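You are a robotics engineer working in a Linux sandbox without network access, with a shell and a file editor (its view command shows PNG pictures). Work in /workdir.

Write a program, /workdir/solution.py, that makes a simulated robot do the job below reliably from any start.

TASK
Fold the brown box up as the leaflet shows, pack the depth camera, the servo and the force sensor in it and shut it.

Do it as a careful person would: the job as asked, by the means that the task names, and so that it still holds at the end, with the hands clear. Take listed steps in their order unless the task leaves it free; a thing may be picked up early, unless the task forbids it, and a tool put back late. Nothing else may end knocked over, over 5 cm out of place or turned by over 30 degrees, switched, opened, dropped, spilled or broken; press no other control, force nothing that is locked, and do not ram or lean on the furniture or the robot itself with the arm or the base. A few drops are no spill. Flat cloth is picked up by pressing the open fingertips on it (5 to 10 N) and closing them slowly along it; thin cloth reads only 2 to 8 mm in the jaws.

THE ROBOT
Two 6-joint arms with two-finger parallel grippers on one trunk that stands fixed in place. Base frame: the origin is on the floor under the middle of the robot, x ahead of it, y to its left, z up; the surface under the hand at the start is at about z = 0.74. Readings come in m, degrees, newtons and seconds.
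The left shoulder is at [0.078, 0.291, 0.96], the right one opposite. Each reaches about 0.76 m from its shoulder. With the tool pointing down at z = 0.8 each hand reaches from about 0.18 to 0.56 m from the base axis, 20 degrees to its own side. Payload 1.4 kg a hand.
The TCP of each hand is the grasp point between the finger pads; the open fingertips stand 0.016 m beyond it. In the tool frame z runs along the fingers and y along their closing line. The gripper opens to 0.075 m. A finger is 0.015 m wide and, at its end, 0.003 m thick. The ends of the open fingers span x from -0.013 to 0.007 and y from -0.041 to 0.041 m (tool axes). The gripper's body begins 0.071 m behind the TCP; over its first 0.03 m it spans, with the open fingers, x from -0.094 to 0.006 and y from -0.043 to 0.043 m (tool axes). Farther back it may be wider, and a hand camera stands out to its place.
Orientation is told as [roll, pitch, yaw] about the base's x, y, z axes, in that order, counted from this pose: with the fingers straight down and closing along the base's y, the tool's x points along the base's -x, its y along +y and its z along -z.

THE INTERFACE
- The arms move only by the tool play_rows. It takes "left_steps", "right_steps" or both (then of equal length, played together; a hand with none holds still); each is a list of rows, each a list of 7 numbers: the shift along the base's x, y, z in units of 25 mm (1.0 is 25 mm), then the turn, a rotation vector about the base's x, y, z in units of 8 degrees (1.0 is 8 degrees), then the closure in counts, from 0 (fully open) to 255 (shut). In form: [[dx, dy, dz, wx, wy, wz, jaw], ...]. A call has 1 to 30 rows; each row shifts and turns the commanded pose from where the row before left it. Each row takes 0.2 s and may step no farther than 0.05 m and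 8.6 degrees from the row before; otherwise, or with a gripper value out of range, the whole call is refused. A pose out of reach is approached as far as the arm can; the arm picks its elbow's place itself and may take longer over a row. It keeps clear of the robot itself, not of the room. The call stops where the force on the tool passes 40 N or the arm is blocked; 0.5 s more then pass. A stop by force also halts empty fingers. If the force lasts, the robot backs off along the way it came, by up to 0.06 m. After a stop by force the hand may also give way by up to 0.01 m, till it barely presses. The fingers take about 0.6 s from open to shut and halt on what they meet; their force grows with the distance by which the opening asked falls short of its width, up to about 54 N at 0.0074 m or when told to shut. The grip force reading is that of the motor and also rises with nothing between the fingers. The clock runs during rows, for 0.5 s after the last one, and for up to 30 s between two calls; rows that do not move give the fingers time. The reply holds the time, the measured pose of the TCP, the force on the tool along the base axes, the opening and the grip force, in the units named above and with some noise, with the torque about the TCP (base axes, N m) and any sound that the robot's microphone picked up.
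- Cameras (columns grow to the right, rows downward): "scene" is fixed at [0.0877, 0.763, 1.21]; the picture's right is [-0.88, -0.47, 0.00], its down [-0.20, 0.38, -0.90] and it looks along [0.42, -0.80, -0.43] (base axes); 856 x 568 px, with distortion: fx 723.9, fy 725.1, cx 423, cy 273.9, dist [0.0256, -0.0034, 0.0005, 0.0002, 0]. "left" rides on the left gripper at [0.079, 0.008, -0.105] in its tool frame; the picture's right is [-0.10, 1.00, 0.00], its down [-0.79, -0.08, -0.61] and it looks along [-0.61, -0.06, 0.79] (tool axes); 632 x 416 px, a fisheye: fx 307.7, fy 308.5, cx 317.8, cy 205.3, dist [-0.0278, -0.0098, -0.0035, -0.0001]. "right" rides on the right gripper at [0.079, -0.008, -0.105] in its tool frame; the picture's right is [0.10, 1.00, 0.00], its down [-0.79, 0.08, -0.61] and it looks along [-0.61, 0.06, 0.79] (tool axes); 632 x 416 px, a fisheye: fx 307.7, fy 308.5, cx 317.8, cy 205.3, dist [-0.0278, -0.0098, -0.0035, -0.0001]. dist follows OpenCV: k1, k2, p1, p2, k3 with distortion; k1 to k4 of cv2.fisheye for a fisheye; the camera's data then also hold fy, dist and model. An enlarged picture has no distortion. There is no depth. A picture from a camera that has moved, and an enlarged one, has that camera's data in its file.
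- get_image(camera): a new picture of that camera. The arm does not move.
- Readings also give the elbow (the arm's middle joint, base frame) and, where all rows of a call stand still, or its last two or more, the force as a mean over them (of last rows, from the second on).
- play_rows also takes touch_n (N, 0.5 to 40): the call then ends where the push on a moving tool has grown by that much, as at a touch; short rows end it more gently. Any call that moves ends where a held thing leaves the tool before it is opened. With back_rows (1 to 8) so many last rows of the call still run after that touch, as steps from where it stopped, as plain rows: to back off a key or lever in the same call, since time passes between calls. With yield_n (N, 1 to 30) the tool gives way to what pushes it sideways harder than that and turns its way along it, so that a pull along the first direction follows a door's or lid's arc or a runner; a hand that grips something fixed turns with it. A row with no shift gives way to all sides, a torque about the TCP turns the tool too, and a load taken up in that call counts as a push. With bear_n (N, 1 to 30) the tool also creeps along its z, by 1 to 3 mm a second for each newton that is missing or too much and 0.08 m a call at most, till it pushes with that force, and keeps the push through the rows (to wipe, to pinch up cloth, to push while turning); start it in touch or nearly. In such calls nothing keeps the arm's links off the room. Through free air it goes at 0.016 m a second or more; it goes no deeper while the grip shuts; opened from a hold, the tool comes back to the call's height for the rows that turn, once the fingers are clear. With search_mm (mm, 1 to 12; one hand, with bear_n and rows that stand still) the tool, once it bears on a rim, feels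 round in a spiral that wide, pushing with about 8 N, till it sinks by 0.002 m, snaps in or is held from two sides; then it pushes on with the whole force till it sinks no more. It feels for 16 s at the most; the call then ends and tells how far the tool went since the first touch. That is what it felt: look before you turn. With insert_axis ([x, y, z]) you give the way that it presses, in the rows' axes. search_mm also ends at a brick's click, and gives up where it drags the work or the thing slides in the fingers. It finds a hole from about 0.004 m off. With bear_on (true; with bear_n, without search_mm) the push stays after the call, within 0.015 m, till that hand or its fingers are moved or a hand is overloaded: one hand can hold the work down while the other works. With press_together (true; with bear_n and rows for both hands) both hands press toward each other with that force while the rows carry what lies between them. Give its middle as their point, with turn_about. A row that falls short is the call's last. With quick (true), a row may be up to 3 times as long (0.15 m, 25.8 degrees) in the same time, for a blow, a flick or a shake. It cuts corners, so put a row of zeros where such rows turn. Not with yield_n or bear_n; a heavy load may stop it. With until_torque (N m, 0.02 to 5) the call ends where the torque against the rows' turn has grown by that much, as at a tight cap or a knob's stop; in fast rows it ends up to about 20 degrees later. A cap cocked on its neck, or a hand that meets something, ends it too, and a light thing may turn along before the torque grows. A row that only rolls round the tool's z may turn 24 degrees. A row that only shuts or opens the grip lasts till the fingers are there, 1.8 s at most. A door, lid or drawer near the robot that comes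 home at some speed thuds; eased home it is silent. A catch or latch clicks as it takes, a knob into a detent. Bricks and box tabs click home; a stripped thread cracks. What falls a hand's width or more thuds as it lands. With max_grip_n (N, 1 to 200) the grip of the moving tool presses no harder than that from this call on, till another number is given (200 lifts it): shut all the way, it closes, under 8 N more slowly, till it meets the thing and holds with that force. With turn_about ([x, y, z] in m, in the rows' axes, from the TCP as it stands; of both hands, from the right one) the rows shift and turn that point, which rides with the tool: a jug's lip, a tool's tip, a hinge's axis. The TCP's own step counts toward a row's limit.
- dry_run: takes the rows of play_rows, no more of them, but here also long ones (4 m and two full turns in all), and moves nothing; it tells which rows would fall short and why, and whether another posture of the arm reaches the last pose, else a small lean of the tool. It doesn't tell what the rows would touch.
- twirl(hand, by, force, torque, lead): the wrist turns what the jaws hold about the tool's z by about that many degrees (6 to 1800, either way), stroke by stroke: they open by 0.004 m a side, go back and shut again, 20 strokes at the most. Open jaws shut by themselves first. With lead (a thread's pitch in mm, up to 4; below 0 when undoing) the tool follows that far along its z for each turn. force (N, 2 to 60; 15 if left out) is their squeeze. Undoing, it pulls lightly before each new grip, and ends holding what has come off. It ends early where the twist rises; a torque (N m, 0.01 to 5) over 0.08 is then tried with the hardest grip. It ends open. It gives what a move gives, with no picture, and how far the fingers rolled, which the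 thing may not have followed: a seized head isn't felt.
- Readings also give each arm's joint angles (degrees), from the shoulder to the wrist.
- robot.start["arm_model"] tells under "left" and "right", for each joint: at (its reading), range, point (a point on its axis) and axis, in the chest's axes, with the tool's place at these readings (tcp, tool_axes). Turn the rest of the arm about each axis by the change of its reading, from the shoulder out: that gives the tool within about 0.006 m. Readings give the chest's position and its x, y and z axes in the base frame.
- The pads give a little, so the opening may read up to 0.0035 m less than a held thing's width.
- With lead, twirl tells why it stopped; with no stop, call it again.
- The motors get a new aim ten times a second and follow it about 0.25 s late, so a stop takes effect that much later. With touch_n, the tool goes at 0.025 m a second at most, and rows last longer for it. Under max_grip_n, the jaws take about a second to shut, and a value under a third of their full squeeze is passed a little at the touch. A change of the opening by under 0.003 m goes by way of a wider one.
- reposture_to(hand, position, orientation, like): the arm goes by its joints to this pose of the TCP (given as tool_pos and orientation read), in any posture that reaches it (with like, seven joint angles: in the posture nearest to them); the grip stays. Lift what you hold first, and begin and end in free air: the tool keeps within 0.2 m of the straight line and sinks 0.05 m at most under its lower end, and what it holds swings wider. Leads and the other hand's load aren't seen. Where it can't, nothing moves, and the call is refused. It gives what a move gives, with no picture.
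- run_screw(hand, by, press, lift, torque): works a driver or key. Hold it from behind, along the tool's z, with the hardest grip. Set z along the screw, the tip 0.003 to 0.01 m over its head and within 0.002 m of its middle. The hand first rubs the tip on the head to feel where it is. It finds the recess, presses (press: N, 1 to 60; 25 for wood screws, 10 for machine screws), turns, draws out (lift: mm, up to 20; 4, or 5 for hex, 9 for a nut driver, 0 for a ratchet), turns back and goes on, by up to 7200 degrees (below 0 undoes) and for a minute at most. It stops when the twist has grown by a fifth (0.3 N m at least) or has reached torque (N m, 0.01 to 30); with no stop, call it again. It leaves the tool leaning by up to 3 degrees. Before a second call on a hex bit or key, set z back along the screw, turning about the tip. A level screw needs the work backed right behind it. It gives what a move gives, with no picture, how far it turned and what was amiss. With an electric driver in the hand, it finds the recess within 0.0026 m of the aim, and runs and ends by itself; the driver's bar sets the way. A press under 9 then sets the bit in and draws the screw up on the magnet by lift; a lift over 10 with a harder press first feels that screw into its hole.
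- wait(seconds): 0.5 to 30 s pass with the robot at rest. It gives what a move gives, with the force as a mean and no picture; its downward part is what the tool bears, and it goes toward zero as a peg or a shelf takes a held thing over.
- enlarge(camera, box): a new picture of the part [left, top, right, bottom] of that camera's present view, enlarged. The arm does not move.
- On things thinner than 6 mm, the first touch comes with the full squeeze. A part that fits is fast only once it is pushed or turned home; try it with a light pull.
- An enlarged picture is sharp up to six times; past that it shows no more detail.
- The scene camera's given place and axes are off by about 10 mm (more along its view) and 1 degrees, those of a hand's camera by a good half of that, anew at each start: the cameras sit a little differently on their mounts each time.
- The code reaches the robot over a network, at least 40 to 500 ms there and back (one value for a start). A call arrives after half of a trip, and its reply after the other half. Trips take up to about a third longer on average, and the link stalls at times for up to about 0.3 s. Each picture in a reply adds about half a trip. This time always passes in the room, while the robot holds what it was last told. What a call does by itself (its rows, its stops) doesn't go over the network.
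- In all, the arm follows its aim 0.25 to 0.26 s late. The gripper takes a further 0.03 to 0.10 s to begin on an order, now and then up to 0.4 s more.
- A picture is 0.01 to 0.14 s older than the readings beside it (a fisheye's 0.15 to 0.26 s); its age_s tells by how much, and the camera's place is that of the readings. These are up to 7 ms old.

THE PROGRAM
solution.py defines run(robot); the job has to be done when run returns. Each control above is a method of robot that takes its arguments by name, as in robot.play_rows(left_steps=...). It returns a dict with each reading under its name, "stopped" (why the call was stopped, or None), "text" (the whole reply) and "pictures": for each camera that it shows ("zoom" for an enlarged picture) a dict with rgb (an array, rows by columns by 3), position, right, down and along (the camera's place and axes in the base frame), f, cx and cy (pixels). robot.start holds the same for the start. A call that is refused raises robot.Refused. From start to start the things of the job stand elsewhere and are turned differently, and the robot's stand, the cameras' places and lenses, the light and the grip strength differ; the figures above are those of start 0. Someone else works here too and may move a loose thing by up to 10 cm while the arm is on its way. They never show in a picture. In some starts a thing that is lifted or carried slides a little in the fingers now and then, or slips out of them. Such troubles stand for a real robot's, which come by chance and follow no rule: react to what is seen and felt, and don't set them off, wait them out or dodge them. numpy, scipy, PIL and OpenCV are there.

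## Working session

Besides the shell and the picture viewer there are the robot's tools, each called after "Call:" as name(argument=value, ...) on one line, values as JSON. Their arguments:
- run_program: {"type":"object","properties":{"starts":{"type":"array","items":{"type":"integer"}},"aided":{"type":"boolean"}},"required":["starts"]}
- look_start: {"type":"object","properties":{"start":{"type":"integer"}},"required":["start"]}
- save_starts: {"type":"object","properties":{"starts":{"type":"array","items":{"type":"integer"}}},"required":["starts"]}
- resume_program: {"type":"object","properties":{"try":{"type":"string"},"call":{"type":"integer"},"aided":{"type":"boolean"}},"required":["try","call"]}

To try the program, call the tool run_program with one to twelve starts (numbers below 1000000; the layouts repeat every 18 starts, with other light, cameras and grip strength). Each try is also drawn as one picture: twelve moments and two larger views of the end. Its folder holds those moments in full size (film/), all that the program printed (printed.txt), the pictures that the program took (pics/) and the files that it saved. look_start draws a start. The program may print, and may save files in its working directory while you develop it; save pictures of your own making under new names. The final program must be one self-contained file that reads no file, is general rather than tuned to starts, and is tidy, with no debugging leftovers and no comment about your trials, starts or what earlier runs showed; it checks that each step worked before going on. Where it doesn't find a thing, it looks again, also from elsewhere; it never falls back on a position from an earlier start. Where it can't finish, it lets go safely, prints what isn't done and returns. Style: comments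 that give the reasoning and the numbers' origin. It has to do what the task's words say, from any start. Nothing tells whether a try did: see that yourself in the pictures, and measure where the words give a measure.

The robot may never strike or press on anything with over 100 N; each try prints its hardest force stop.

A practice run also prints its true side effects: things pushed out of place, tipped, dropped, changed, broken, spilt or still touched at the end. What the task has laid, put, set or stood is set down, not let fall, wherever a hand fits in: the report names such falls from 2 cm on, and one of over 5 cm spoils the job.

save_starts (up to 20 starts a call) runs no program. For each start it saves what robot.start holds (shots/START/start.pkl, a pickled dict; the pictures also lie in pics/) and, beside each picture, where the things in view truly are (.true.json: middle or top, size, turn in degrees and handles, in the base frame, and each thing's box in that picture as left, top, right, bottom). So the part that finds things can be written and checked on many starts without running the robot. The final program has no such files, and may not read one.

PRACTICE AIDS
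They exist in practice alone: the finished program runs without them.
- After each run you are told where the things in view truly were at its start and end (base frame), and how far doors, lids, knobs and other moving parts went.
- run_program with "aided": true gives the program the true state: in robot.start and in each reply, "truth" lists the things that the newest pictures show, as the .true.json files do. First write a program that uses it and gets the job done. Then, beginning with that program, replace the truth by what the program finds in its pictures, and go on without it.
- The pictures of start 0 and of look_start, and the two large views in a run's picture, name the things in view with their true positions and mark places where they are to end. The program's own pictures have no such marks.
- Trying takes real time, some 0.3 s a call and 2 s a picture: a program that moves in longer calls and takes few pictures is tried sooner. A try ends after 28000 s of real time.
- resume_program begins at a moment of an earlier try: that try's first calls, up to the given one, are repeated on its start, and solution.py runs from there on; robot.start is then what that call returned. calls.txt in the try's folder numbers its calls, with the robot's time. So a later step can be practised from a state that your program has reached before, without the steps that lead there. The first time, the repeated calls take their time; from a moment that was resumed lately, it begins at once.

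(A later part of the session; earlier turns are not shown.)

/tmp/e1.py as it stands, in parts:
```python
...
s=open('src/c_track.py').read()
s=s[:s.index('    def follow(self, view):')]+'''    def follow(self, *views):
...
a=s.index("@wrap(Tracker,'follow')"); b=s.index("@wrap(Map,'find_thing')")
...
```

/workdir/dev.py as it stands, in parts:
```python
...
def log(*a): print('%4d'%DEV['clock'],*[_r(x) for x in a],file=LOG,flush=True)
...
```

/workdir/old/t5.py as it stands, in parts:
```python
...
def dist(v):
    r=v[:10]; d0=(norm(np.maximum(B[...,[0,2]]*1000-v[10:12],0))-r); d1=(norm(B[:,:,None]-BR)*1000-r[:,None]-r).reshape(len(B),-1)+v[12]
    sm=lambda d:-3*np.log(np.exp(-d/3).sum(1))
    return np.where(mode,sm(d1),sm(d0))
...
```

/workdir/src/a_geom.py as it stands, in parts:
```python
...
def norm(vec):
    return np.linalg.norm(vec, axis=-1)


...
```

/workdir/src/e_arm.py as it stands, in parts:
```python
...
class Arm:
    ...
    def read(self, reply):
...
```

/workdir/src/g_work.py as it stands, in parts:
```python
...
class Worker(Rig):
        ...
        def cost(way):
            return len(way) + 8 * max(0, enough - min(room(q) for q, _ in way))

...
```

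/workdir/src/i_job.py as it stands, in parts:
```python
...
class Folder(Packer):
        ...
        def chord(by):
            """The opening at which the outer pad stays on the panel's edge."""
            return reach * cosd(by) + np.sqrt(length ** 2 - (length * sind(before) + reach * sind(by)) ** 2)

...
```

```bash
cd /workdir && V=1 FROM=130 TO=375 ./lg 061_start4 400 110 | grep -E "BITE|use bite|\. bite|\. bear"; 
```

```text
 130 BITE [side 1] 154
 130   use bite left [-1 0 0] [0 15.3 32.1] 0s
 143    . bear l [107 -2 1] [-1 -0 3] g 74.9 0 
 144    . bear l [107 -2 -0] [-3 2 11] g 74.8 0 
 145    . bear l [110 -2 -2] [2 -3 22] g 74.8 0 
 148    . bite l [108 -1 -2] [1 -1 22] g 66 8 
 154    . bite l [109 -1 -2] [1 -1 22] g 64.9 18 
 155    . bite l [107 -2 -1] [-4 -1 25] g 64.8 17 s+=4
 157    . bite l [106 -1 1] [-6 -1 24] g 62.2 15 s+=9
 158    . bite l [106 -2 3] [-7 -0 24] g 62.2 12 s+=13
 160    . bite l [105 -2 4] [-8 -2 25] g 61.6 20 s+=16
 161    . bite l [103 -2 6] [-7 -1 26] g 61.3 18 s+=21
 162    . bite l [103 -2 7] [-8 -2 23] g 57.4 6 s+=23
 164    . bite l [102 -2 8] [-8 -1 24] g 57 14 s+=27
 166    . bite l [101 -2 9] [-7 -2 23] g 56 10 s+=31
 167    . bite l [100 -2 10] [-8 -1 24] g 55.6 8 s+=34
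 168    . bite l [100 -2 11] [-8 -1 22] g 54.5 9 s+=37
 170    . bite l [99 -2 12] [-9 -1 24] g 54 7 s+=41
 171    . bite l [99 -2 12] [-8 -0 24] g 52.3 8 s+=43
 179    . bite l [112 -5 71] [1 -1 -3] g 75.4 0 s+=20
 185 BITE [side 1] 154
 185   use bite left [-1 0 0] [0 14.4 32.1] 0s
 194    . bear l [103 -1 4] [-1 -0 3] g 75.4 0 
 195    . bear l [102 -0 1] [-2 1 5] g 75.3 0 
 196    . bear l [105 1 -0] [-1 3 19] g 75.4 0 
 197    . bear l [104 0 -1] [-2 1 24] g 75.3 0 
 200    . bite l [103 0 -2] [-0 0 24] g 68.8 12 
 201    . bite l [101 -0 0] [-5 0 24] g 68.3 8 s+=25
 202    . bite l [100 -0 2] [-6 1 23] g 67.5 5 s+=30
 204    . bite l [101 -0 4] [-3 -1 23] g 61.3 12 s+=32
 206    . bite l [100 -0 5] [-7 0 23] g 61.2 8 s+=35
 207    . bite l [98 -1 6] [-8 -1 24] g 60.3 5 s+=39
 209    . bite l [98 -1 7] [-7 1 22] g 56.7 11 s+=43
 210    . bite l [98 -1 7] [-8 -0 25] g 56.5 9 s+=45
 212    . bite l [97 -1 9] [-7 -0 25] g 55.7 4 s+=49
 214    . bite l [96 -0 9] [-8 -1 24] g 51.1 8 
 215    . bite l [95 -0 9] [-8 -0 25] g 50.6 5 s+=51
 217    . bite l [94 0 10] [-9 -0 22] g 45 5 s+=48
 219    . bite l [95 -0 9] [-6 -3 24] g 40.5 7 
 227    . bite l [114 -0 73] [0 -1 -3] g 74.6 0 s+=24
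 232 BITE [side 1] 154
 232   use bite left [-1 0 0] [0.4 11.4 32.1] 0s
 242    . bear l [101 0 4] [-0 -0 2] g 74.6 0 
 243    . bear l [101 1 1] [-0 1 3] g 74.5 0 
 244    . bear l [101 1 1] [-0 -1 6] g 74.5 0 
 245    . bear l [101 1 -1] [-2 2 20] g 74.5 0 
 246    . bear l [102 0 -2] [0 -1 24] g 74.6 0 
 248    . bite l [101 1 -2] [-0 0 23] g 69.8 15 
 249    . bite l [99 1 -1] [-3 1 23] g 66.7 10 s+=28
 250    . bite l [98 1 1] [-6 1 24] g 66.1 5 s+=33
 252    . bite l [98 1 3] [-6 -0 24] g 61.2 9 s+=35
 254    . bite l [97 1 4] [-8 1 23] g 60.9 5 s+=39
 256    . bite l [97 1 5] [-7 0 24] g 57 10 s+=43
 257    . bite l [96 1 6] [-6 -0 24] g 56.5 7 s+=46
 259    . bite l [98 1 10] [1 -3 6] g 54 1 s+=48
 263    . bite l [106 3 72] [1 1 -3] g 75.1 0 s+=26
 269 BITE [side 1] 154
 269   use bite left [-1 0 45] [0.9 15.5 32.1] 0s
 278    . bear l [102 -46 5] [-0 2 1] g 75.1 0 
 279    . bear l [102 -45 2] [-0 1 2] g 75.1 0 
 280    . bear l [102 -46 1] [-2 1 9] g 75 0 
 281    . bear l [104 -45 -0] [-1 3 18] g 75.1 0 
 282    . bear l [104 -45 -1] [0 0 22] g 75.1 0 
 285    . bite l [102 -45 -1] [1 1 22] g 68.1 4 
 287    . bite l [101 -46 0] [-2 1 23] g 64.3 11 s+=28
 288    . bite l [100 -46 2] [-4 2 23] g 63.7 7 s+=32
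 290    . bite l [100 -45 3] [-4 -2 24] g 57.5 11 s+=36
 291    . bite l [100 -45 4] [-6 1 25] g 56.5 8 s+=38
 293    . bite l [100 -45 5] [-6 1 25] g 55.8 6 s+=41
 295    . bite l [99 -45 7] [-6 1 23] g 53.4 9 s+=45
 296    . bite l [99 -45 8] [-7 2 24] g 52.4 7 s+=49
 298    . bite l [98 -45 8] [-6 1 23] g 49.2 7 s+=50
 300    . bite l [98 -45 8] [-0 -0 23] g 41.5 6 s+=46
 301    . bite l [97 -45 8] [-7 1 25] g 41.4 4 s+=48
 303    . bite l [97 -45 9] [-1 -3 24] g 39.7 6 s+=51
 304    . bite l [96 -44 10] [-8 1 24] g 39.7 5 s+=53
 306    . bite l [96 -45 10] [-2 -3 24] g 39.6 15 
 316    . bite l [117 -40 75] [1 -1 -3] g 75.1 0 s+=26
 321 BITE [side 1] 154
 321   use bite left [-1 0 45] [0.9 13.6 32.1] 0s
 331    . bear l [101 -46 6] [0 0 3] g 75.1 0 
 332    . bear l [100 -45 2] [0 -0 2] g 75.1 0 
 333    . bear l [100 -45 1] [-2 1 7] g 75 0 
 334    . bear l [102 -44 -0] [-1 2 16] g 75.1 0 
 334    . bear l [102 -44 -1] [2 -1 20] g 75.1 0 
 335    . bear l [103 -45 -2] [1 0 23] g 75.1 0 
 337    . bite l [102 -45 -2] [1 0 23] g 69.2 13 
 339    . bite l [101 -45 0] [-2 -2 25] g 60.3 15 s+=30
 341    . bite l [104 -44 2] [-3 2 17] g 50.3 14 s+=32
 343    . bite l [103 -44 2] [-6 -1 29] g 48.7 6 s+=34
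 345    . bite l [103 -44 3] [-4 -2 27] g 43.5 12 s+=38
 347    . bite l [103 -44 4] [-8 1 25] g 39.6 5 
 348    . bite l [102 -43 5] [-8 1 24] g 39.6 5 s+=40
 349    . bite l [102 -44 5] [-8 -0 25] g 39.6 5 s+=42
 351    . bite l [101 -44 6] [-9 0 22] g 39.5 4 s+=45
 352    . bite l [100 -44 7] [-8 -0 22] g 39.6 3 s+=48
 354    . bite l [99 -43 8] [-8 1 25] g 39.5 3 s+=50
 355    . bite l [98 -44 8] [-8 -1 26] g 39.5 3 s+=52
 356    . bite l [98 -44 9] [-9 -0 24] g 39.3 5 s+=55
 358    . bite l [98 -43 9] [-9 0 24] g 38.6 15 
 367    . bite l [117 -42 75] [1 0 -3] g 75 0 s+=28
 373 BITE [side 1] 154
 373   use bite left [-1 0 45] [1 11.9 32.1] 0s
```

```bash
cd /workdir && cat > bt <<'E'
#!/usr/bin/env python3
# bt RUN [from to]: one line per bite: gap/grip/fx,fy,fz/angle per call
import sys,glob,re
lo,hi=(int(sys.argv[2]),int(sys.argv[3])) if len(sys.argv)>3 else (0,1e9)
for f in sorted(glob.glob(f'/workdir/runs/{sys.argv[1]}/log.txt')):
    print('==',f.split('/')[-2]); o=None; n=0
    for l in open(f):
        w=l.split()
        if not w[0].isdigit(): continue
        if w[1].isupper() and w[1]!='TEXT':
            if o: print(o)
            o=' '.join(w[:4]) if w[1]=='BITE' and lo<=int(w[0])<=hi else None
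        elif o and 'use bite' in l: o+=' '+w[3][0]+' '.join(w[4:7])+':'
        elif o and '. bite' in l:
            m=re.search(r'\] \[(.*?)\] g (\S+) (\S+) ?(.*)',l); F=m.group(1).split(); a=re.findall(r'=(-?\d+)',m.group(4))
            o+=' %.0f/%s'%(float(m.group(2)),m.group(3))+('(%s)'%F[2] if abs(float(F[2])-24)>4 else '')+('>'+a[0] if a else '')
        elif o and w[1]=='TEXT': o+=' STOP'
    if o: print(o)
E
chmod +x bt; ./bt '061_start[245]' 0 800; ./bt 061_start14 0 800
```

```text
== 061_start2
117 BITE [side 1] l[-1 0 0]: STOP 64/3 75/0(-3)
143 BITE [side 1] l[-1 0 0]: 67/13 67/13>5 67/21>10 66/19>14 63/10>18 62/15>22 62/12>26 STOP 60/0(4)>7 75/0(-2)
176 BITE [side 1] l[-1 0 0]: 67/19 67/17>12 67/16>16 64/10>21 62/9>24 62/6>28 60/13>33 59/10>37 58/7>40 57/7>44 56/4>48 54/6>51 54/3>54 75/0(-3)>28
229 BITE [side 1] l[-1 0 0]: 69/10 69/6>32 68/3>38 66/2>43 62/5>49 59/6>53 56/7>58 43/2(17)>78 24/0>103 22/0>110 20/0>115 19/0>121 16/0>129 16/0 75/0(-1)>76
281 BITE [side 1] l[-1 0 45]: 58/2 50/1>90 50/1>95 48/4>102 48/2>104 46/0>112 45/0>116 42/0>124 40/0>126 38/0>132 36/0>134 33/4>138 30/6>141 29/5>-14 75/0(-2)>84
335 BITE [side -1] l[-1 0 -45]: 67/14 67/16>5 65/13>10 64/11>15 64/9>20 64/15>23 58/0>6 74/0(-3)
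375 BITE [side -1] l[-1 0 -45]: 66/14 66/13>10 66/16>15 63/8>20 62/6>24 62/8>28 60/10>32 60/7>36 58/7>40 57/4>43 56/5>48 52/0>21 75/0(-2)
420 BITE [side -1] l[-1 -10 -45]: 67/2 64/9>27 63/6>32 60/11>36 59/7>40 56/10>43 56/6>46 51/6>44 50/4>47 46/7 45/5>48 42/5 42/5>50 75/0(-2)>20
469 BITE [side -1] l[1 10 -45]: 69/13 62/12>26 61/9>30 61/5>33 57/10>38 57/8>41 56/4>44 51/5>41 48/5 43/8>39 43/8>41 43/7>44 42/6>47 75/0(-2)>26
523 BITE [side -1] l[1 10 -45]: 69/10 68/6>30 64/10>36 64/6>40 62/3>45 62/4>50 60/4>54 57/9>58 51/7 47/6 43/8 42/6>63 39/6 75/0(-3)>35
574 BITE [side -1] l[1 0 -45]: 68/5>39 47/3>72 34/7>94 34/4>98 34/2>101 32/7>110 32/4>112 28/3>124 30/7>116 28/0>122 23/2>135 21/8>138 20/5>-8 19/6>141 75/0(-3)>84
== 061_start4
130 BITE [side 1] l[-1 0 0]: 66/8 65/18 65/17>4 62/15>9 62/12>13 62/20>16 61/18>21 57/6>23 57/14>27 56/10>31 56/8>34 54/9>37 54/7>41 52/8>43 75/0(-3)>20
185 BITE [side 1] l[-1 0 0]: 69/12 68/8>25 68/5>30 61/12>32 61/8>35 60/5>39 57/11>43 56/9>45 56/4>49 51/8 51/5>51 45/5>48 40/7 75/0(-3)>24
232 BITE [side 1] l[-1 0 0]: 70/15 67/10>28 66/5>33 61/9>35 61/5>39 57/10>43 56/7>46 STOP 54/1(6)>48 75/0(-3)>26
269 BITE [side 1] l[-1 0 45]: 68/4 64/11>28 64/7>32 58/11>36 56/8>38 56/6>41 53/9>45 52/7>49 49/7>50 42/6>46 41/4>48 40/6>51 40/5>53 40/15 75/0(-3)>26
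321 BITE [side 1] l[-1 0 45]: 69/13 60/15>30 50/14(17)>32 49/6(29)>34 44/12>38 40/5 40/5>40 40/5>42 40/4>45 40/3>48 40/3>50 40/3>52 39/5>55 39/15 75/0(-3)>28
373 BITE [side 1] l[-1 0 45]: 68/5 60/13>32 51/10>36 47/11 47/9>38 47/6>42 46/5>45 42/7 41/7>48 41/4>51 38/7 38/8>55 38/7>58 38/15 75/0(-3)>30
458 BITE [side 1] l[-1 0 0]: 67/1 61/9>34 60/6>38 57/10>42 56/6>46 51/8>50 47/9>52 46/6>55 43/6>59 40/6>61 39/4>63 37/8>66 36/6>68 34/14 75/0(-3)>35
514 BITE [side 1] l[-1 0 45]: 68/4 53/4>62 35/4>88 35/0>92 33/6>100 33/4>102 31/7>113 30/5>114 27/3>130 25/1>134 24/8>137 23/4 18/6>140 18/5>-14 75/0(-3)>84
564 BITE [side -1] l[-1 0 -45]: 65/9 64/16 63/16>6 63/14>10 62/17>15 62/14>20 56/0>5 75/0(-3)
604 BITE [side -1] l[-1 0 -45]: 66/14 66/13>10 66/12>14 64/16>20 64/13>24 61/5>27 60/2>31 60/7>35 58/8>40 57/4>43 57/7>47 55/8>50 54/4>54 75/0(-2)>28
652 BITE [side -1] l[-1 0 -45]: 68/5 64/8>32 63/4>36 58/6>38 53/6 50/6>41 44/4 40/5 40/4>44 40/4>46 40/4>50 40/4>52 40/4>54 40/15 75/0(-2)>26
704 BITE [side -1] l[1 10 -45]: 70/10 69/6>30 68/4>36 67/3>41 66/3>46 64/5>51 63/4>55 62/3>59 58/7>64 55/8>69 49/5>71 28/0>99 16/0>118 16/0 75/0(-3)>69
759 BITE [side -1] l[1 0 -45]: 62/2 50/3>88 50/1>93 49/0>97 48/1>101 47/2>105 44/1>117 43/0 43/0 37/0>133 36/0>135 33/4>138 30/4>141 30/4 74/0(-3)>84
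== 061_start5
156 BITE [side 1] l[-1 0 0]: 66/11 64/12 64/20>5 64/18>9 61/12>14 61/10>17 59/11>21 58/9>24 53/0>7 75/0(-3)
202 BITE [side 1] l[-1 0 0]: 66/13 66/12>11 65/10>16 63/10>20 63/9>24 61/10>28 60/8>32 59/8>36 57/8>39 57/5>42 55/5>46 54/3>49 53/5>52 75/0(-3)>27
253 BITE [side 1] l[-1 0 0]: 70/12 64/9>31 63/5>35 59/8>39 58/5>42 55/9>45 55/5>49 52/7>52 48/6>55 45/6>58 42/4 37/8 37/8>60 37/16 75/0(-2)>31
310 BITE [side 1] l[-1 0 0]: 68/5>37 60/4>53 39/2>84 33/13>98 33/5>101 32/3>103 32/4>106 31/4>111 29/3>119 26/2>130 22/5>136 22/0>130 18/0>134 17/1 75/0(-2)>79
366 BITE [side -1] l[-1 0 -45]: 65/9 64/12 63/12>3 63/20>7 63/18>12 60/12>16 60/10>19 57/8>22 54/0>6 75/0(-3)
412 BITE [side -1] l[-1 0 -45]: 65/6 62/9 60/9 60/9>9 60/14>14 59/13>18 58/14>22 56/12>25 52/0>8 75/0(-2)
450 BITE [side -1] l[-1 0 -45]: 65/1 64/15 64/14>10 62/9>15 62/7>20 61/14>23 58/5>26 57/3>30 57/11>34 54/7>36 53/5>39 53/3>43 51/6>46 50/3>49 75/0(-3)>25
501 BITE [side -1] l[-1 -10 -45]: 67/2 66/4>29 65/3>35 64/4>39 62/4>44 62/4>48 60/5>53 59/3>57 58/3>62 56/4>67 49/0>80 21/2>119 15/6>135 15/5 75/0(-2)>80
785 BITE top 100 l[1 10 -18]: 67/12 64/11 61/12 61/11>2 59/12>4 59/11>6 57/12>8 57/11>10 55/10>11 54/10 54/8>14 53/9>16 53/7>19 51/8>22 50/6>26 75/0(-2)>1
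== 061_start14
118 BITE [side 1] l[-1 0 0]: 67/19 66/18>3 66/15>9 66/21>13 66/18>17 60/0>2 75/0(-2)
158 BITE [side 1] l[-1 0 0]: 66/11 65/20 65/19>5 62/15>10 62/13>13 61/18>18 61/16>21 55/0>5 74/0(-2)
196 BITE [side 1] l[-1 0 0]: 66/14 67/13>8 66/11>13 65/18>17 64/15>21 63/13>25 60/7>28 60/4>32 59/6>36 57/10>40 57/6>43 55/9>46 54/4>50 75/0(-2)>25
242 BITE [side 1] l[-1 0 0]: 68/10 68/6>29 64/8>33 63/5>37 58/8>38 58/4>42 54/8>45 53/5>48 STOP 50/3(5)>49 75/0(-3)>26
281 BITE [side 1] l[-1 0 0]: 69/6 64/9>31 64/5>34 60/11>38 59/6>42 56/8>46 56/4>49 48/6>46 44/5 42/7 41/7>50 41/6>52 41/4>55 74/0(-3)>29
332 BITE [side 1] l[-1 0 0]: 69/11 69/8>33 64/8>39 63/5>42 59/6>46 53/6>48 50/6>51 47/7>53 46/5>56 43/7 43/5>60 40/6 40/5>63 37/16>60 75/0(-2)>31
388 BITE [side 1] l[-1 0 0]: 68/7 68/3>35 66/3>41 62/7>47 53/4>63 35/0>89 29/0>100 28/0>104 26/0>110 24/2>118 21/2>126 18/0>132 17/0 16/0>135 75/0(-3)>79
444 BITE [side -1] l[-1 0 -45]: 65/9 63/11 62/15 61/18>5 61/16>9 59/14>14 58/13>18 57/12>21 57/14>25 51/0>7 75/0(-3)
493 BITE [side -1] l[-1 0 -45]: 66/12 62/10 60/8 59/6>10 59/15>15 59/13>19 STOP 62/0(4)>7 75/0(-2)
529 BITE [side -1] l[-1 0 -45]: 65/11 62/10 60/8 60/8>12 59/15>16 59/13>21 56/5>24 55/4>27 55/8>31 53/10>34 52/11>37 52/8>41 49/5>43 49/9>46 45/0>21 75/0(-3)>18
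615 BITE [side -1] l[1 0 -45]: 69/11 69/9>22 68/6(29)>26 68/4>29 67/3>32 67/3>36 66/3>40 65/5>43 64/3>47 63/5>51 62/3>54 61/5(29)>58 57/8(29)>62 75/0(-2)>33
671 BITE [side -1] l[1 0 -45]: 69/10 68/5>38 57/2>58 34/9>92 34/6>96 33/5>98 31/12>108 31/6 31/5(30) 26/6(29)>131 23/5>136 23/6(29) 20/7(30)>-5 20/2(30)>135 75/0(-2)>81
```

```bash
cd /workdir && which gcc cc clang tcc
cat > r2.py <<'E'
# 2D quasi-static model of the roll-over
import numpy as np,sys
def ray(a): a=np.radians(a); return np.stack([np.cos(a),np.sin(a)],-1)
def cr(a,b): return a[...,0]*b[...,1]-a[...,1]*b[...,0]
def perp(a): return np.stack([-a[...,1],a[...,0]],-1)
def on_inner(front,rolled,along,off,k=.65): return 45*ray(front)+6.7*ray(front+k*rolled)+along*ray(front+rolled)+off*ray(front+rolled-90)
def sim(plan,N=48,seed=0,top=(35,50),show=(),speed=15):
    g=np.random.default_rng(seed); U=lambda a,b:g.uniform(a,b,N)
    A=np.stack([U(32,48),U(*top),U(2,22)],1); rest=A.copy(); mx=A/.68+15; My=U(130,230)[:,None]*np.stack([U(.9,1.15),U(.9,1.1),U(.9,1.2)],1)
    mu=U(.3,.7); err=np.stack([U(-3.5,3.5),U(-2,5)],1); stop=U(88,92)
    P=[plan(a[0]+g.normal()*2,a[1]+a[2]+g.normal()*3) for a in A]   # list of (finger,at,lean,gap,fx,down)
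    W=np.zeros((len(P[0]),N,6))
    for n,p in enumerate(P):
        for k,(fi,at,lean,gap,fx,dn) in enumerate(p):
            y=ray(-lean); W[k,n]=[*(at-fi*gap/2*y+err[n]),lean,gap,fx,-dn]
    H=W[0,:,:2].copy(); dt=.0012; kc=8.; L=np.array([45,6.7,42.8]); S=np.zeros((N,4,3)); S2=np.zeros((N,3,4)); Hv=np.zeros((N,2)); w=np.zeros((N,3)); old=None
    out=[]
    for k in range(1,len(W)):
        T=max(np.linalg.norm(W[k,:,:2]-W[k-1,:,:2],axis=1).mean()/speed,.6); n=int(T/dt)
        for j in range(n):
            c=W[k-1]+(W[k]-W[k-1])*(j+1)/n; y=ray(-c[:,2]); z=perp(y); gap=c[:,3:4]
            d=ray(np.cumsum(A,1)); E=np.cumsum(d*L[:,None],1); B=E-d*L[:,None]
            tips=H[:,None]+y[:,None]*np.stack([-gap/2-3.5,-gap/2,gap/2,gap/2+3.5],1)
            vt=np.zeros_like(tips) if old is None else (tips-old); old=tips
            dw=np.radians(w)
            def vel(p,seg): # displacement of wall point p (N,..,2) on segment mask seg (..,3)
                return (perp(p[...,None,:]-B.reshape(N,*[1]*(p.ndim-2),3,2))*(dw.reshape(N,*[1]*(p.ndim-2),3)*seg)[...,None]).sum(-2)
            low=np.tril(np.ones((3,3)))
            r=tips[:,:,None]-B[:,None]; s=np.clip((r*d[:,None]).sum(-1),0,L); cp=B[:,None]+s[...,None]*d[:,None]; v=tips[:,:,None]-cp; dist=np.linalg.norm(v,axis=-1)+1e-9; nn=v/dist[...,None]
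            fn=kc*np.maximum(0,2.1-dist); fn=fn*(1+fn/8); t=perp(nn)
            S=np.clip(S+kc*.5*((vt[:,:,None]-vel(cp,low[None]))*t).sum(-1),-mu[:,None,None]*fn,mu[:,None,None]*fn)
            F=-fn[...,None]*nn+S[...,None]*t     # on the wall
            M=(cr(cp[...,None,:]-B[:,None,None],F[...,None,:])*low).sum((1,2)); FH=-F.sum((1,2))
            # wall vertices against finger faces
            fd=z[:,None]+y[:,None]*np.array([-.26,-.057,.057,.26])[None,:,None]; fd/=np.linalg.norm(fd,axis=-1,keepdims=True)
            r=E[:,:,None]-tips[:,None]; s=np.clip((r*fd[:,None]).sum(-1),1,70); v=r-s[...,None]*fd[:,None]; dist=np.linalg.norm(v,axis=-1)+1e-9; nn=v/dist[...,None]
            fn=kc*np.maximum(0,2.1-dist)*(s>1); fn=fn*(1+fn/8); t=perp(nn)
            S2=np.clip(S2+kc*.5*((vt[:,None]-vel(E,low)[:,:,None])*t).sum(-1),-mu[:,None,None]*fn,mu[:,None,None]*fn)
            F=(fn[...,None]*nn+S2[...,None]*t).sum(2); M+=(cr(E[:,:,None]-B[:,None],F[:,:,None])*low).sum(1); FH-=F.sum(1)
            # ears: stop for the front wall, their upper edge
            Me=60*np.maximum(0,A[:,0]-stop); M[:,0]-=Me
            e=np.array([-3.4,41.3]); r=e-B; s=np.clip((r*d).sum(-1),0,L); cp=B+s[...,None]*d; v=cp-e; dist=np.linalg.norm(v,axis=-1)+1e-9
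            F=(kc*np.maximum(0,3.3-dist)*[0,1,1]/dist)[...,None]*v; M+=(cr(cp[:,:,None]-B[:,None],F[:,:,None])*low).sum(1)
            tab=B[:,2]+45.9*d[:,2]; M+=cr(tab[:,None]-B,np.array([0,1.]))*(kc*np.maximum(0,2-tab[:,1]))[:,None]
            mx=np.maximum(mx,A); span=10.2+.32*mx; el=A-rest; M-=My*el/span; rest+=np.sign(el)*np.maximum(0,abs(el)-span)*dt/.6
            w=np.degrees(M/np.array([150,45,35.])*dt); A=A+w
            e=c[:,:2]-H; FH+=c[:,4:6]+y*(.28*(e*y).sum(1,keepdims=True))+z*(2.5*(e*z).sum(1,keepdims=True)); H=H+FH/.03*dt
        lead=tips[:,1]-B[:,2]; al=(lead*d[:,2]).sum(1); of=-cr(d[:,2],lead)
        q=lambda x:'%4.0f%4.0f%4.0f'%tuple(np.percentile(x,[3,50,97]))
        print('%2d fr%s | to%s | in%s | along%s | off%s | Me%s | trail out%s up%s'%(k,q(A[:,0]),q(A[:,1]),q(A[:,2]),q(al),q(of),q(Me),q(tips[:,2,0]),q(tips[:,2,1])),flush=True)
    ok=(A[:,0]>75)&(A[:,1]>65)&(A.sum(1)>215); print('ok',ok.mean()); return ok
def make(stops,first=(28,18,27,45)):
    def plan(f,r):
        b=on_inner(f,r,*first[:2])
        return [(-1,b+[0,25],first[2],first[3],0,0),(-1,b,first[2],first[3],0,0)]+[(-1,on_inner(fr,ro(r) if callable(ro) else ro,al,3),*rest) for fr,ro,al,*rest in stops]
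    return plan
E
cat > r2a.py <<'E'
from r2 import *
old=[(55,55,33,22,45,-1,0),(72,58,33,18,45,-2,1),(88,62,33,10,45,-3,3),(91,68,33,5,45,-2,4),(88,77,33,0,45,-1,5),(85,90,33,0,45,0,5),(85,105,33,0,45,.5,5),(86,122,33,0,42,1,4),(88,145,33,0,34,2,3)]
new=[(55,lambda r:r+10,16,25,45,-1.5,0),(72,lambda r:r+18,16,22,45,-2.5,1),(88,lambda r:r+24,17,20,40,-3,3),(89,95,22,20,36,-2,4),(89,108,27,16,38,-.5,5),(88,122,31,8,38,1,5),(88,145,33,0,32,2,3)]
sim(make(old)) if sys.argv[1]=='o' else sim(make(new,(16,16,27,45)))
E
time (python3 r2a.py o > /tmp/o.txt & python3 r2a.py n > /tmp/n.txt; wait); cat /tmp/o.txt /tmp/n.txt
```

```text
 1 fr  32  41  47 | to  36  43  50 | in   3  13  21 | along  25  30  34 | off  13  19  23 | Me   0   0   0 | trail out  79  90 101 up  37  47  53
 2 fr  39  49  54 | to  42  48  56 | in   5  15  24 | along  33  38  46 | off  -2   4   5 | Me   0   0   0 | trail out  57  60  64 up  57  60  63
 3 fr  36  53  67 | to  39  50  63 | in   7  14  25 | along  34  47  56 | off -39 -14   4 | Me   0   0   0 | trail out  29  34  40 up  61  64  67
 4 fr  44  54  70 | to  46  55  63 | in   7  18  29 | along  42  56  66 | off -35 -29  -9 | Me   0   0   0 | trail out   9  13  16 up  60  63  66
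 5 fr  45  55  64 | to  48  58  66 | in   7  19  31 | along  42  57  66 | off -36 -28 -24 | Me   0   0   0 | trail out   5   9  13 up  58  62  64
 6 fr  44  54  62 | to  48  57  65 | in   6  19  30 | along  37  51  62 | off -39 -33 -28 | Me   0   0   0 | trail out   7  12  16 up  58  62  64
 7 fr  39  51  58 | to  48  60  72 | in   6  20  34 | along  32  48  63 | off -39 -33 -26 | Me   0   0   0 | trail out  11  16  21 up  53  56  58
 8 fr  31  45  58 | to  46  66  81 | in   5  23  40 | along  19  44  66 | off -41 -31 -20 | Me   0   0   0 | trail out  12  21  27 up  44  47  50
 9 fr  23  33  61 | to  37  79  98 | in   3  24  45 | along  -2  44  66 | off -41 -24 -13 | Me   0   0   0 | trail out  13  24  35 up  32  36  40
10 fr  10  21  62 | to  36  88 122 | in   3  25  53 | along -17  38  61 | off -40 -20   1 | Me   0   0   0 | trail out  11  23  37 up  19  22  27
ok 0.020833333333333332
 1 fr  32  41  47 | to  36  43  50 | in   3  13  21 | along  13  18  22 | off  12  17  20 | Me   0   0   0 | trail out  80  90  98 up  25  35  41
 2 fr  47  51  55 | to  43  51  61 | in   5  16  26 | along  16  19  23 | off   3   4   5 | Me   0   0   0 | trail out  57  61  68 up  37  41  45
 3 fr  58  65  69 | to  49  57  68 | in   7  19  30 | along  16  21  28 | off   2   3   4 | Me   0   0   0 | trail out  36  42  49 up  40  45  49
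 4 fr  54  74  84 | to  54  65  78 | in   9  23  34 | along  16  30  42 | off  -5   2   2 | Me   0   0   0 | trail out  14  18  27 up  39  45  48
 5 fr  41  79  92 | to  61  71  82 | in  12  23  35 | along  15  28  37 | off -15   2   2 | Me   0   0  67 | trail out   5  10  29 up  36  40  46
 6 fr  27  83  94 | to  64  79  90 | in  15  26  39 | along  16  29  40 | off -11   2   4 | Me   0   0 173 | trail out   1   8  34 up  30  34  46
 7 fr  23  85  93 | to  65  87 109 | in  17  30  43 | along  19  29  36 | off -22   2   2 | Me   0   0 126 | trail out   1   8  38 up  27  30  46
 8 fr  18  88  92 | to  61 101 122 | in  17  32  48 | along  13  30  42 | off -29   2   2 | Me   0   0  70 | trail out   2   4  42 up  20  24  27
ok 0.7291666666666666which: no gcc in (/usr/local/sbin:/usr/local/bin:/usr/sbin:/usr/bin:/sbin:/bin)
which: no cc in (/usr/local/sbin:/usr/local/bin:/usr/sbin:/usr/bin:/sbin:/bin)
which: no clang in (/usr/local/sbin:/usr/local/bin:/usr/sbin:/usr/bin:/sbin:/bin)
which: no tcc in (/usr/local/sbin:/usr/local/bin:/usr/sbin:/usr/bin:/sbin:/bin)

real	0m7.629s
user	0m14.492s
sys	0m0.040s
```

```bash
cd /workdir && cat > r2a.py <<'E'
from r2 import *
R=lambda k:(lambda r:r+k)
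D=dict(
a=[(55,R(10),14,25,55,-1.5,0),(72,R(18),13,25,55,-2.5,1),(89,R(24),13,25,55,-3,3),(89,R(26),13,25,32,-2,3),(89,105,25,20,38,-.5,5),(88,122,31,10,38,1,5),(88,145,33,0,32,2,3)],
b=[(55,R(10),14,25,60,-1.5,0),(72,R(18),13,22,60,-2.5,1),(89,R(24),14,20,60,-3,3),(89,98,20,20,50,-2,4),(89,108,27,16,40,-.5,5),(88,122,31,8,38,1,5),(88,145,33,0,32,2,3)],
)
sim(make(D[sys.argv[1]],(16,16,27,55)),N=100)
E
(python3 r2a.py a > /tmp/o.txt & python3 r2a.py b > /tmp/n.txt; wait); tail -n 7 /tmp/o.txt /tmp/n.txt
```

```text
==> /tmp/o.txt <==
 3 fr  58  65  71 | to  49  58  66 | in   8  20  30 | along  12  18  26 | off   2   3   3 | Me   0   0   0 | trail out  46  53  58 up  32  36  40
 4 fr  56  77  87 | to  52  64  76 | in   9  22  35 | along  12  22  42 | off  -3   2   2 | Me   0   0   0 | trail out  27  34  39 up  28  33  38
 5 fr  57  76  89 | to  40  65  76 | in   9  22  36 | along  11  21  26 | off -25   2   2 | Me   0   0   0 | trail out  11  15  25 up  34  41  46
 6 fr  59  85  94 | to  47  76  87 | in  13  27  38 | along  13  23  32 | off -36   2   2 | Me   0   0 221 | trail out   6  10  20 up  27  32  36
 7 fr  55  89  93 | to  47  85  96 | in  17  31  43 | along   5  27  35 | off -39   2   2 | Me   0  12 119 | trail out   3   8  24 up  25  29  32
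 8 fr  54  88  92 | to  47 100 112 | in  16  37  51 | along  -7  31  35 | off -35   2   2 | Me   0   0  88 | trail out   2   4  27 up  19  24  27
ok 0.94

==> /tmp/n.txt <==
 3 fr  58  65  71 | to  49  58  66 | in   8  20  30 | along  12  18  26 | off   2   3   4 | Me   0   0   0 | trail out  52  59  64 up  33  37  41
 4 fr  49  77  87 | to  51  64  75 | in   9  22  35 | along  12  24  45 | off -36   2   2 | Me   0   0   0 | trail out  32  38  45 up  30  37  40
 5 fr  47  79  94 | to  41  70  86 | in  12  23  36 | along  12  25  41 | off -44   2   2 | Me   0   0 221 | trail out  18  23  31 up  28  33  36
 6 fr  54  83  93 | to  41  77  90 | in  12  26  40 | along  10  25  35 | off -38   2   2 | Me   0   0 185 | trail out   6  11  24 up  26  32  35
 7 fr  55  85  92 | to  41  85  96 | in  12  30  43 | along   4  27  34 | off -39   2   2 | Me   0   0 105 | trail out   4   8  25 up  25  30  33
 8 fr  54  88  92 | to  41  99 112 | in  12  35  52 | along  -8  31  35 | off -38   2   2 | Me   0   0  89 | trail out   2   4  27 up  19  23  26
ok 0.84
```

```bash
cd /workdir && python3 - <<'E'
s=open('r2.py').read()
s=s.replace("def sim(plan,N=48,seed=0,top=(35,50),show=(),speed=15):","def sim(plan,N=48,seed=0,top=(33,50),show=1,speed=15,K=1):")
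s=s.replace("U=lambda a,b:g.uniform(a,b,N)","U=lambda a,b:np.tile(g.uniform(a,b,N//K),K); kz=U(1.5,4)[:,None]; kx=U(.22,.34)[:,None]; e1,e2=U(-3,3),U(-5,5); worst=np.zeros(N); far=np.zeros(N); Fm=np.zeros(N)")
s=s.replace("P=[plan(a[0]+g.normal()*2,a[1]+a[2]+g.normal()*3) for a in A]","P=[(plan[n//(N//K)] if K>1 else plan)(a[0]+e1[n],a[1]+a[2]+e2[n]) for n,a in enumerate(A)]")
s=s.replace("y*(.28*(e*y)","y*(kx*(e*y)").replace("z*(2.5*(e*z)","z*(kz*(e*z)")
s=s.replace("            mx=np.maximum(mx,A);","            if j%20==0 and k>1: worst=np.maximum(worst,Me); far=np.maximum(far,abs(((tips[:,1]-B[:,2])*d[:,2]).sum(1)-22)); Fm=np.maximum(Fm,np.linalg.norm(FH,axis=1))\n            mx=np.maximum(mx,A);")
s=s.replace("        print('%2d fr","        if show: print('%2d fr")
s=s.replace("print('ok',ok.mean()); return ok","cost=3.*~ok+np.minimum(worst/300,2)**2*.5+np.clip(far-12,0,10)/10+np.clip(A[:,1]-100,0,20)/40+np.clip(85-A[:,1],0,20)/20+np.clip(Fm-12,0,20)/20\n    if show: print('ok',ok.mean(),'cost',cost.mean(),'Me',np.percentile(worst,[50,97]).round(),'F',np.percentile(Fm,[50,97]).round())\n    return cost")
open('r2.py','w').write(s)
E
cat > r2c.py <<'E'
from r2 import *
import pickle
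# leading pad's end (out, up), lean, gap, inward force, down force
FF=[(-1.5,0),(-2.5,1),(-3,3),(-2,3),(-.5,5),(1,5)]
def mk(x):
    x=x.reshape(-1,4)
    def plan(f,r):
        b=on_inner(f,r,14,16)
        return [(-1,b+[0,8],x[0,2],x[0,3],0,0),(-1,b,x[0,2],x[0,3],0,0)]+[(-1,w[:2],w[2],w[3],*F) for w,F in zip(x,FF)]+[(-1,on_inner(88,145,33,3),0,32,2,3)]
    return plan
if __name__=='__main__':
    a=[(55,64,14,25,55),(72,72,13,25,55),(87,78,13,25,55),(87,82,13,25,38),(89,105,25,20,38),(88,122,31,10,38)]
    m=np.array([[*on_inner(f,r,al,3),le,g] for f,r,al,le,g in a]).ravel(); sd=np.tile([4,3,4,6.],6); g=np.random.default_rng(int(sys.argv[1]))
    for it in range(14):
        X=m+sd*g.normal(size=(24,len(m))); X[0]=m; X[:,2::4]=np.clip(X[:,2::4],0,32); X[:,3::4]=np.clip(X[:,3::4],25,70)
        c=sim([mk(x) for x in X],N=24*30,K=24,seed=it+100*int(sys.argv[1]),show=0,speed=20).reshape(24,-1).mean(1); e=X[np.argsort(c)[:6]]
        m=e.mean(0); sd=.7*sd+.3*e.std(0); print(it,c[0].round(2),np.sort(c)[:3].round(2),flush=True); pickle.dump(m,open(f'/tmp/cem{sys.argv[1]}.pkl','wb'))
    print(m.reshape(-1,4).round()); sim(mk(m),N=300,seed=999,speed=12)
E
(OMP_NUM_THREADS=1 nohup python3 r2c.py 1 > /tmp/c1.txt 2>&1 &); (OMP_NUM_THREADS=1 nohup python3 r2c.py 2 > /tmp/c2.txt 2>&1 &); sleep 1; cat src/c_track.py
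```

```text
# ---------------------------------------------------------------- seeing
APEXES = np.array([[4.7, -39.8, 16], [4.7, 39.8, 16]]) * MM    # the open fingers' corners, tool axes


def tint(pictures):
    """A camera's colour cast. The white table is the bluest large thing that it sees."""
    rgb = np.float32([picture['rgb'][::4, ::4] for picture in pictures]).reshape(-1, 3)
    rgb = rgb[rgb.max(1) < 245]
    white = np.median(rgb[rgb[:, 2] >= np.percentile(rgb[:, 2], 85)], 0)
    return white / white.mean()


def brownness(rgb):
    """Card gives about 0.2 in any light, the table and the fingers about 0."""
    return (rgb[..., 0] - rgb[..., 2]) / (rgb.sum(-1) + 20)


def square(size):
    return np.ones((size, size), np.uint8)


class View:
    """A picture of a hand's camera, with the arm's joints at that time."""

    def __init__(self, eye, picture, q, cast):
        self.eye, self.q, self.lens = eye, q, Lens(picture)
        self.rgb = rgb = cv2.GaussianBlur(np.float32(picture['rgb']), (0, 0), 0.6) / np.float32(cast)
        soft = cv2.GaussianBlur(rgb, (0, 0), 1.0)
        card = (brownness(soft) > 0.1) & (soft[..., 1] > 0.55 * soft[..., 0]) & (soft[..., 0] > 20)
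        level = max(np.percentile(np.r_[0, soft[..., 0][card]], 70), 0.6 * np.percentile(soft, 95))
        # Hands hide what lies behind them, so nothing is concluded where the picture is dark grey.
        dark = np.uint8(~card & (soft.max(2) < 0.56 * level))
        dark = cv2.dilate(cv2.morphologyEx(dark, cv2.MORPH_OPEN, square(5)), square(7), borderValue=1)
        self.free = np.float32(1 - dark)
        self.card = (2 * np.float32(card) - 1) * self.free      # 1 card, -1 something else, 0 hidden


def edge_scores(view, at, normal, band, offsets, cut):
    """How well each edge's picture, shifted along its normal by each offset, is explained
    by: card, then a dark cut of band pixels, then anything else."""
    if len(at) == 0:
        return np.zeros((0, len(offsets)))
    blur = max(1.0, 0.8 * (offsets[1] - offsets[0]))
    s = -3 * blur + np.linspace(0, 1, 12) * (band[:, None] + 6 * blur)
    card = 0.5 - 0.5 * np.tanh(0.85 * s / blur)
    beyond = 0.5 + 0.5 * np.tanh(0.85 * (s - band[:, None]) / blur)
    model = card + np.where(cut, 0.4, 1.0)[:, None] * (1 - card - beyond)
    basis = np.linalg.qr(np.stack([model, beyond], -1))[0]
    along = s[:, None, :, None] + offsets[None, :, None, None]
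    pixels = at[:, None, None] + normal[:, None, None] * along
    seen = sample(view.rgb, pixels).astype(float)
    mean = seen.mean(2)
    gain = ((basis.transpose(0, 2, 1)[:, None] @ seen) ** 2).sum((2, 3)) / 12 - (mean ** 2).sum(-1)
    is_card = np.clip((brownness(seen[:, :, :2].mean(2)) - 0.06) / 0.05, 0, 1)
    return np.sqrt(np.maximum(gain, 0)) / (norm(mean) + 30) * is_card * sample(view.free, pixels[:, :, 8])


def finger_apex(bright, near):
    """The pixel of a fingertip, in the brightest of many pictures: only the hand stays dark."""
    left, top, zoom = int(near[0]) - 45, int(near[1]) - 40, 4
    patch = cv2.resize(bright[top:top + 100, left:left + 90], None, fx=zoom, fy=zoom)
    level = (np.percentile(patch[-20 * zoom:], 10) + np.median(patch[:50 * zoom])) / 2
    labels = cv2.connectedComponents(np.uint8(patch < level))[1]
    rows, cols = np.nonzero(labels == np.bincount(labels[-1], minlength=2)[1:].argmax() + 1)
    tip = np.array([cols[rows < rows.min() + 3 * zoom].mean(), rows.min()])
    return (tip + 0.5) / zoom - 0.5 + [left, top]


class Tracker:
    """One iterated Kalman filter for both arms' errors and the box's state."""

    ARM = len(Chain.SPREAD)
    BOX = slice(2 * ARM, 2 * ARM + 5 + len(PANELS))
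    PLACE = BOX.start + np.array([0, 1, 5])
    JITTER = np.r_[[0.5 * MM] * 3, [0.002] * 3]     # what the error model leaves unexplained

    def __init__(self, chains, mounts):
        self.chains, self.mounts, self.unhidden, self.fixed = chains, mounts, {}, {}
        self.x = np.r_[Chain.USUAL, Chain.USUAL, np.zeros(11 + len(PANELS))]
        self.cov = np.diag(np.r_[Chain.SPREAD, Chain.SPREAD, [1e-4] * (5 + len(PANELS)), self.JITTER] ** 2)

    def arm_slice(self, eye):
        return slice(eye * self.ARM, (eye + 1) * self.ARM)

    def errors(self, eye):
        return self.x[self.arm_slice(eye)]

    def shape(self):
        return Shape(self.x[self.BOX].copy())

    def reset(self, index, value, spread):
        self.x[index] = value
        self.cov[index, :] = self.cov[:, index] = 0
        self.cov[index, index] = np.square(spread)

    def crease(self, name):
        return self.BOX.start + 5 + PANELS[name].index

    def spread(self, name):
        """How unsure a crease's angle is, in degrees."""
        return np.degrees(np.sqrt(self.cov[self.crease(name), self.crease(name)]))

    def guess(self, name, angle, spread):
        self.reset(self.crease(name), np.radians(angle), np.radians(spread))

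    def loosen(self):
        """Since the last look the box may have been moved, and its bent creases may have crept."""
        self.reset(self.PLACE, self.x[self.PLACE], [0.02, 0.02, 0.1])
        creases = np.arange(self.BOX.start + 6, self.BOX.stop)
        self.cov[creases, creases] += (0.02 * (np.abs(self.x[creases]) > 0.02)) ** 2
        self.fix(self.fixed)

    def fix(self, angles):
        """From now on these creases can't move."""
        self.fixed = angles
        for name, angle in angles.items():
            self.guess(name, angle, 0.5)

    def camera(self, view, x=None):
        """The camera's true place and axes, and its twist for each entry of the state."""
        x = self.x if x is None else x
        err, chain = x[self.arm_slice(view.eye)], self.chains[view.eye]
        p, R, axes, points = chain.true(view.q, err)
        at, facing = self.mounts[view.eye]
        R = rot(x[-3:]) @ R
        place = p + x[-6:-3] + R @ (at + err[17:20])
        twists = np.zeros((6, len(x)))
        twists[:, self.arm_slice(view.eye)] = np.hstack([
            spins(axes, points), shifts(np.eye(3)), spins(np.eye(3), points[0]),
            (spins(axes, points) * chain.levers(p, R, axes, points))[:, 1:], shifts(R.T), spins(R.T, place)])
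        twists[:, -6:] = np.hstack([shifts(np.eye(3)), spins(np.eye(3), p)])
        return place, R @ rot(err[20:23]) @ facing, twists

    def correct(self, H, miss, noise):
        """A plain Kalman step for measurements that differ by miss from what was expected."""
        gain = self.cov @ H.T @ np.linalg.inv(H @ self.cov @ H.T + np.eye(len(miss)) * noise ** 2)
        self.x += gain @ miss
        self.cov -= gain @ H @ self.cov
        self.cov = (self.cov + self.cov.T) / 2

    def see_fingers(self, views):
        """Ties a camera to its hand by where its views show the open fingertips."""
        eye, lens, bright = views[0].eye, views[0].lens, np.max([view.rgb.max(2) for view in views], 0)
        self.unhidden[eye] = np.float32(cv2.erode(np.uint8(bright > 0.55 * np.percentile(bright, 75)), square(9)))
        at, facing = self.mounts[eye]
        mount = np.arange(17, 23) + eye * self.ARM

        def apexes(err):
            return lens.pixels((APEXES - at - err[:3]) @ rot(err[3:]) @ facing).ravel()

        now = apexes(self.x[mount])
        H = np.zeros((4, len(self.x)))
        H[:, mount] = np.array([apexes(self.x[mount] + 1e-5 * way) - now for way in np.eye(6)]).T / 1e-5
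        self.correct(H, np.r_[finger_apex(bright, now[:2]), finger_apex(bright, now[2:])] - now, 0.7)

    @staticmethod
    def silhouette(view, state):
        place, axes = view.camera
        shape, drawn = Shape(state), np.zeros(view.card.shape, np.uint8)
        points = np.einsum('nij,nj->ni', shape.R[RIM_PANEL], RIM_AT) + shape.t[RIM_PANEL]
        pixels = np.int32(view.lens.pixels((points - place) @ axes) * 4)
        for loop in np.split(pixels, np.flatnonzero(np.diff(RIM_PANEL)) + 1):
            cv2.fillPoly(drawn, [loop], 1, shift=2)
        return drawn

    def overlap(self, view, state):
        """How well the box's silhouette in a state covers the card in the view, in pixels."""
        drawn = self.silhouette(view, state)
        return cv2.mean(view.card, drawn)[0] * cv2.countNonZero(drawn)

    def slide(self, view, x, first):
        """Moves the box over the table, in steps from first down, till its silhouette fits."""
        x = x.copy()
        view.camera = self.camera(view, x)[:2]
        state, best = x[self.BOX], self.overlap(view, x[self.BOX])
        way = Shape(state).R[0][:2, 0]
        # Shifts, and turns about the front wall, the base and the lid.
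        moves = np.array([[1, 0, 0], [0, 1, 0], [0.7, 0.7, 0], [0.7, -0.7, 0]] + [[*way * k, 6] for k in (-0.7, 0, 1)])
        while first > 1.5 * MM:
            tries = np.tile(state, (2 * len(moves), 1))
            tries[:, [0, 1, 5]] += np.vstack([moves, -moves]) * first
            scores = [self.overlap(view, tried) for tried in tries]
            if max(scores) > best + 30:
                state[:], best = tries[np.argmax(scores)], max(scores)
            else:
                first /= 2
        return x

    def expect(self, view, x, panels=None):
        """The edges that the view should show in state x, and how they move with the state."""
        place, axes, twists = self.camera(view, x)
        shape = Shape(x[self.BOX])
        rim, far, out, along, use = shape.edges(place)

        def pixels(points):
            return view.lens.pixels((points - place) @ axes)

        use &= sample(view.free, pixels(rim)) > 0.99
        keep = np.flatnonzero(use if panels is None else use & panels[EDGE_PANEL])
        nearer = rim[keep] + np.where(EDGE_CUT[keep, None], -out[keep], 4 * unit(place - rim[keep])) * MM
        keep = keep[~shape.hides(place, nearer, EDGE_PANEL[keep])]
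        rim, far, out, along = rim[keep], far[keep], out[keep], along[keep]
        at = pixels(rim)
        slope = np.stack([pixels(rim + 1e-5 * way) - at for way in np.eye(3)], -1) / 1e-5
        normal = unit(np.einsum('nij,nj->ni', slope, along))[:, ::-1] * [1, -1]
        pull = np.einsum('ni,nij->nj', normal, slope)
        sign = np.sign((pull * out).sum(1))[:, None]
        normal, pull = normal * sign, pull * sign
        band = np.abs(dot(pull, far - rim))
        # A panel seen edge-on shows only its cut: then whichever side has card counts as its face.
        beyond = at + normal * band[:, None]
        swap = ((dot(out, unit(cross(cross(along, place - rim), along))) > 0.98)
                & (sample(view.card, beyond + 3 * normal) > sample(view.card, at - 3 * normal)))[:, None]
        at, normal, pull = np.where(swap, beyond, at), np.where(swap, -normal, normal), np.where(swap, -pull, pull)
        wrench = np.hstack([pull, cross(rim, pull)])
        H = -wrench @ twists
        H[:, self.BOX] = wrench @ shape.twists() * np.c_[np.ones((len(keep), 6)), HANGS_ON[EDGE_PANEL[keep]]]
        return keep, at, normal, band, H

    def scan(self, view, x, name, angles, panels):
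        """How well a view bears out each of a crease's angles, going by the edges of some panels."""
        x, k, scores = x.copy(), self.crease(name), []
        view.camera = self.camera(view, x)[:2]
        for x[k] in angles:
            keep, at, normal, band, _ = self.expect(view, x, panels)
            edges = edge_scores(view, at, normal, band, np.arange(-1.5, 1.6, 1), EDGE_CUT[keep]).max(1)
            crowd = np.exp(-(norm(at[:, None] - at) / 6) ** 2).sum(1)
            scores.append(((np.clip(edges / 0.12, 0, 1.5) - 0.35) / crowd).sum() + self.overlap(view, x[self.BOX]) / 60)
        return np.array(scores)

    def fit(self, view, x, reach, panels=None):
        """Fits the state to the view's edges, sought within each reach (pixels) in turn.
        Gives the state, its covariance, the edges in view and which of them were found."""
        x, prior = x.copy(), np.linalg.inv(self.cov)
        for radius in reach:
            keep, at, normal, band, H = self.expect(view, x, panels)
            step = max(0.5, radius / 12)
            offsets = np.arange(-radius, radius + 0.01, step)
            score = edge_scores(view, at, normal, band, offsets, EDGE_CUT[keep])
            # Beyond an edge of the silhouette there should be no more card.
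            view.camera, beyond = self.camera(view, x)[:2], at + normal * (band[:, None] + 4)
            outer = sample(self.silhouette(view, x[self.BOX]), beyond) == 0
            farther = beyond[:, None, None] + normal[:, None, None] * (offsets[:, None] + [1, 5, 9])[..., None]
            score *= 1 - 0.7 * outer[:, None] * (sample(view.card, farther).max(2) > 0)
            best = np.clip((score * (1 - 0.4 * (offsets / radius) ** 2)).argmax(1), 1, len(offsets) - 2)
            low, top, high = (score[np.arange(len(keep)), best + k] for k in (-1, 0, 1))
            miss = offsets[best] + step * np.clip(0.5 * (high - low) / np.maximum(2 * top - low - high, 1e-6), -1, 1)
            trust = np.clip((top - 0.02) / 0.06, 0, 1)
            # Neighbouring points err alike, so each counts for less than its own noise would allow.
            noise, change = max(2.0, radius / 2), np.zeros(len(x))
            for scale in (4, 2, 1, 1, 1):
                left = miss - H @ change
                weight = trust / (1 + (left / (scale * max(0.8, radius / 6))) ** 2) ** 2 / noise ** 2
                info = prior + (H.T * weight) @ H
                change = np.linalg.solve(info, (H.T * weight) @ miss + prior @ (self.x - x))
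            x += change
        return x, np.linalg.inv(info), keep, (np.abs(left) < 1.5) & (trust > 0.3), outer

    def follow(self, *views):
        """Updates the state from views of the box at rest. False, with nothing changed, if none bears it out."""
        def hanging(names):
            return HANGS_ON[:, [PANELS[name].index - 1 for name in names]].any(1)

        doubt = [name for name in list(PANELS)[1:] if self.spread(name) > 5]
        before, fits = (self.x.copy(), self.cov.copy()), [self.x] * len(views)
        for first in (16 * MM, 64 * MM):
            self.reset(np.arange(-6, 0), 0, self.JITTER)
            fits = [self.fit(view, self.slide(view, x, first), (14, 8, 5), ~hanging(doubt))[0] for view, x in zip(views, fits)]
            for done, name in enumerate(doubt, 1):
                k, spread = self.crease(name), np.radians(self.spread(name))
                angles = self.x[k] + np.arange(-3 * spread, 3 * spread, np.radians(2))
                angles, panels = angles[(angles > -0.4) & (angles < 2.2)], hanging([name]) & ~hanging(doubt[done:])
                scores = sum(self.scan(view, x, name, angles, panels) for view, x in zip(views, fits))
                for x in fits:
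                    x[k] = angles[np.argmax(scores - ((angles - self.x[k]) / spread) ** 2)]
                self.reset(k, x[k], np.radians(2.5))
            borne = False
            for view, x in zip(views, fits):
                self.reset(np.arange(-6, 0), 0, self.JITTER)
                x, cov, keep, found, outer = self.fit(view, x, (8, 5, 3, 3))
                view.last = x, keep, found, outer
                if found[outer].sum() > max(40, 0.7 * outer.sum()):
                    self.x, self.cov, borne = x, cov, True
            if borne:
                return True
            self.x, self.cov = before[0].copy(), before[1].copy()
        return False
```

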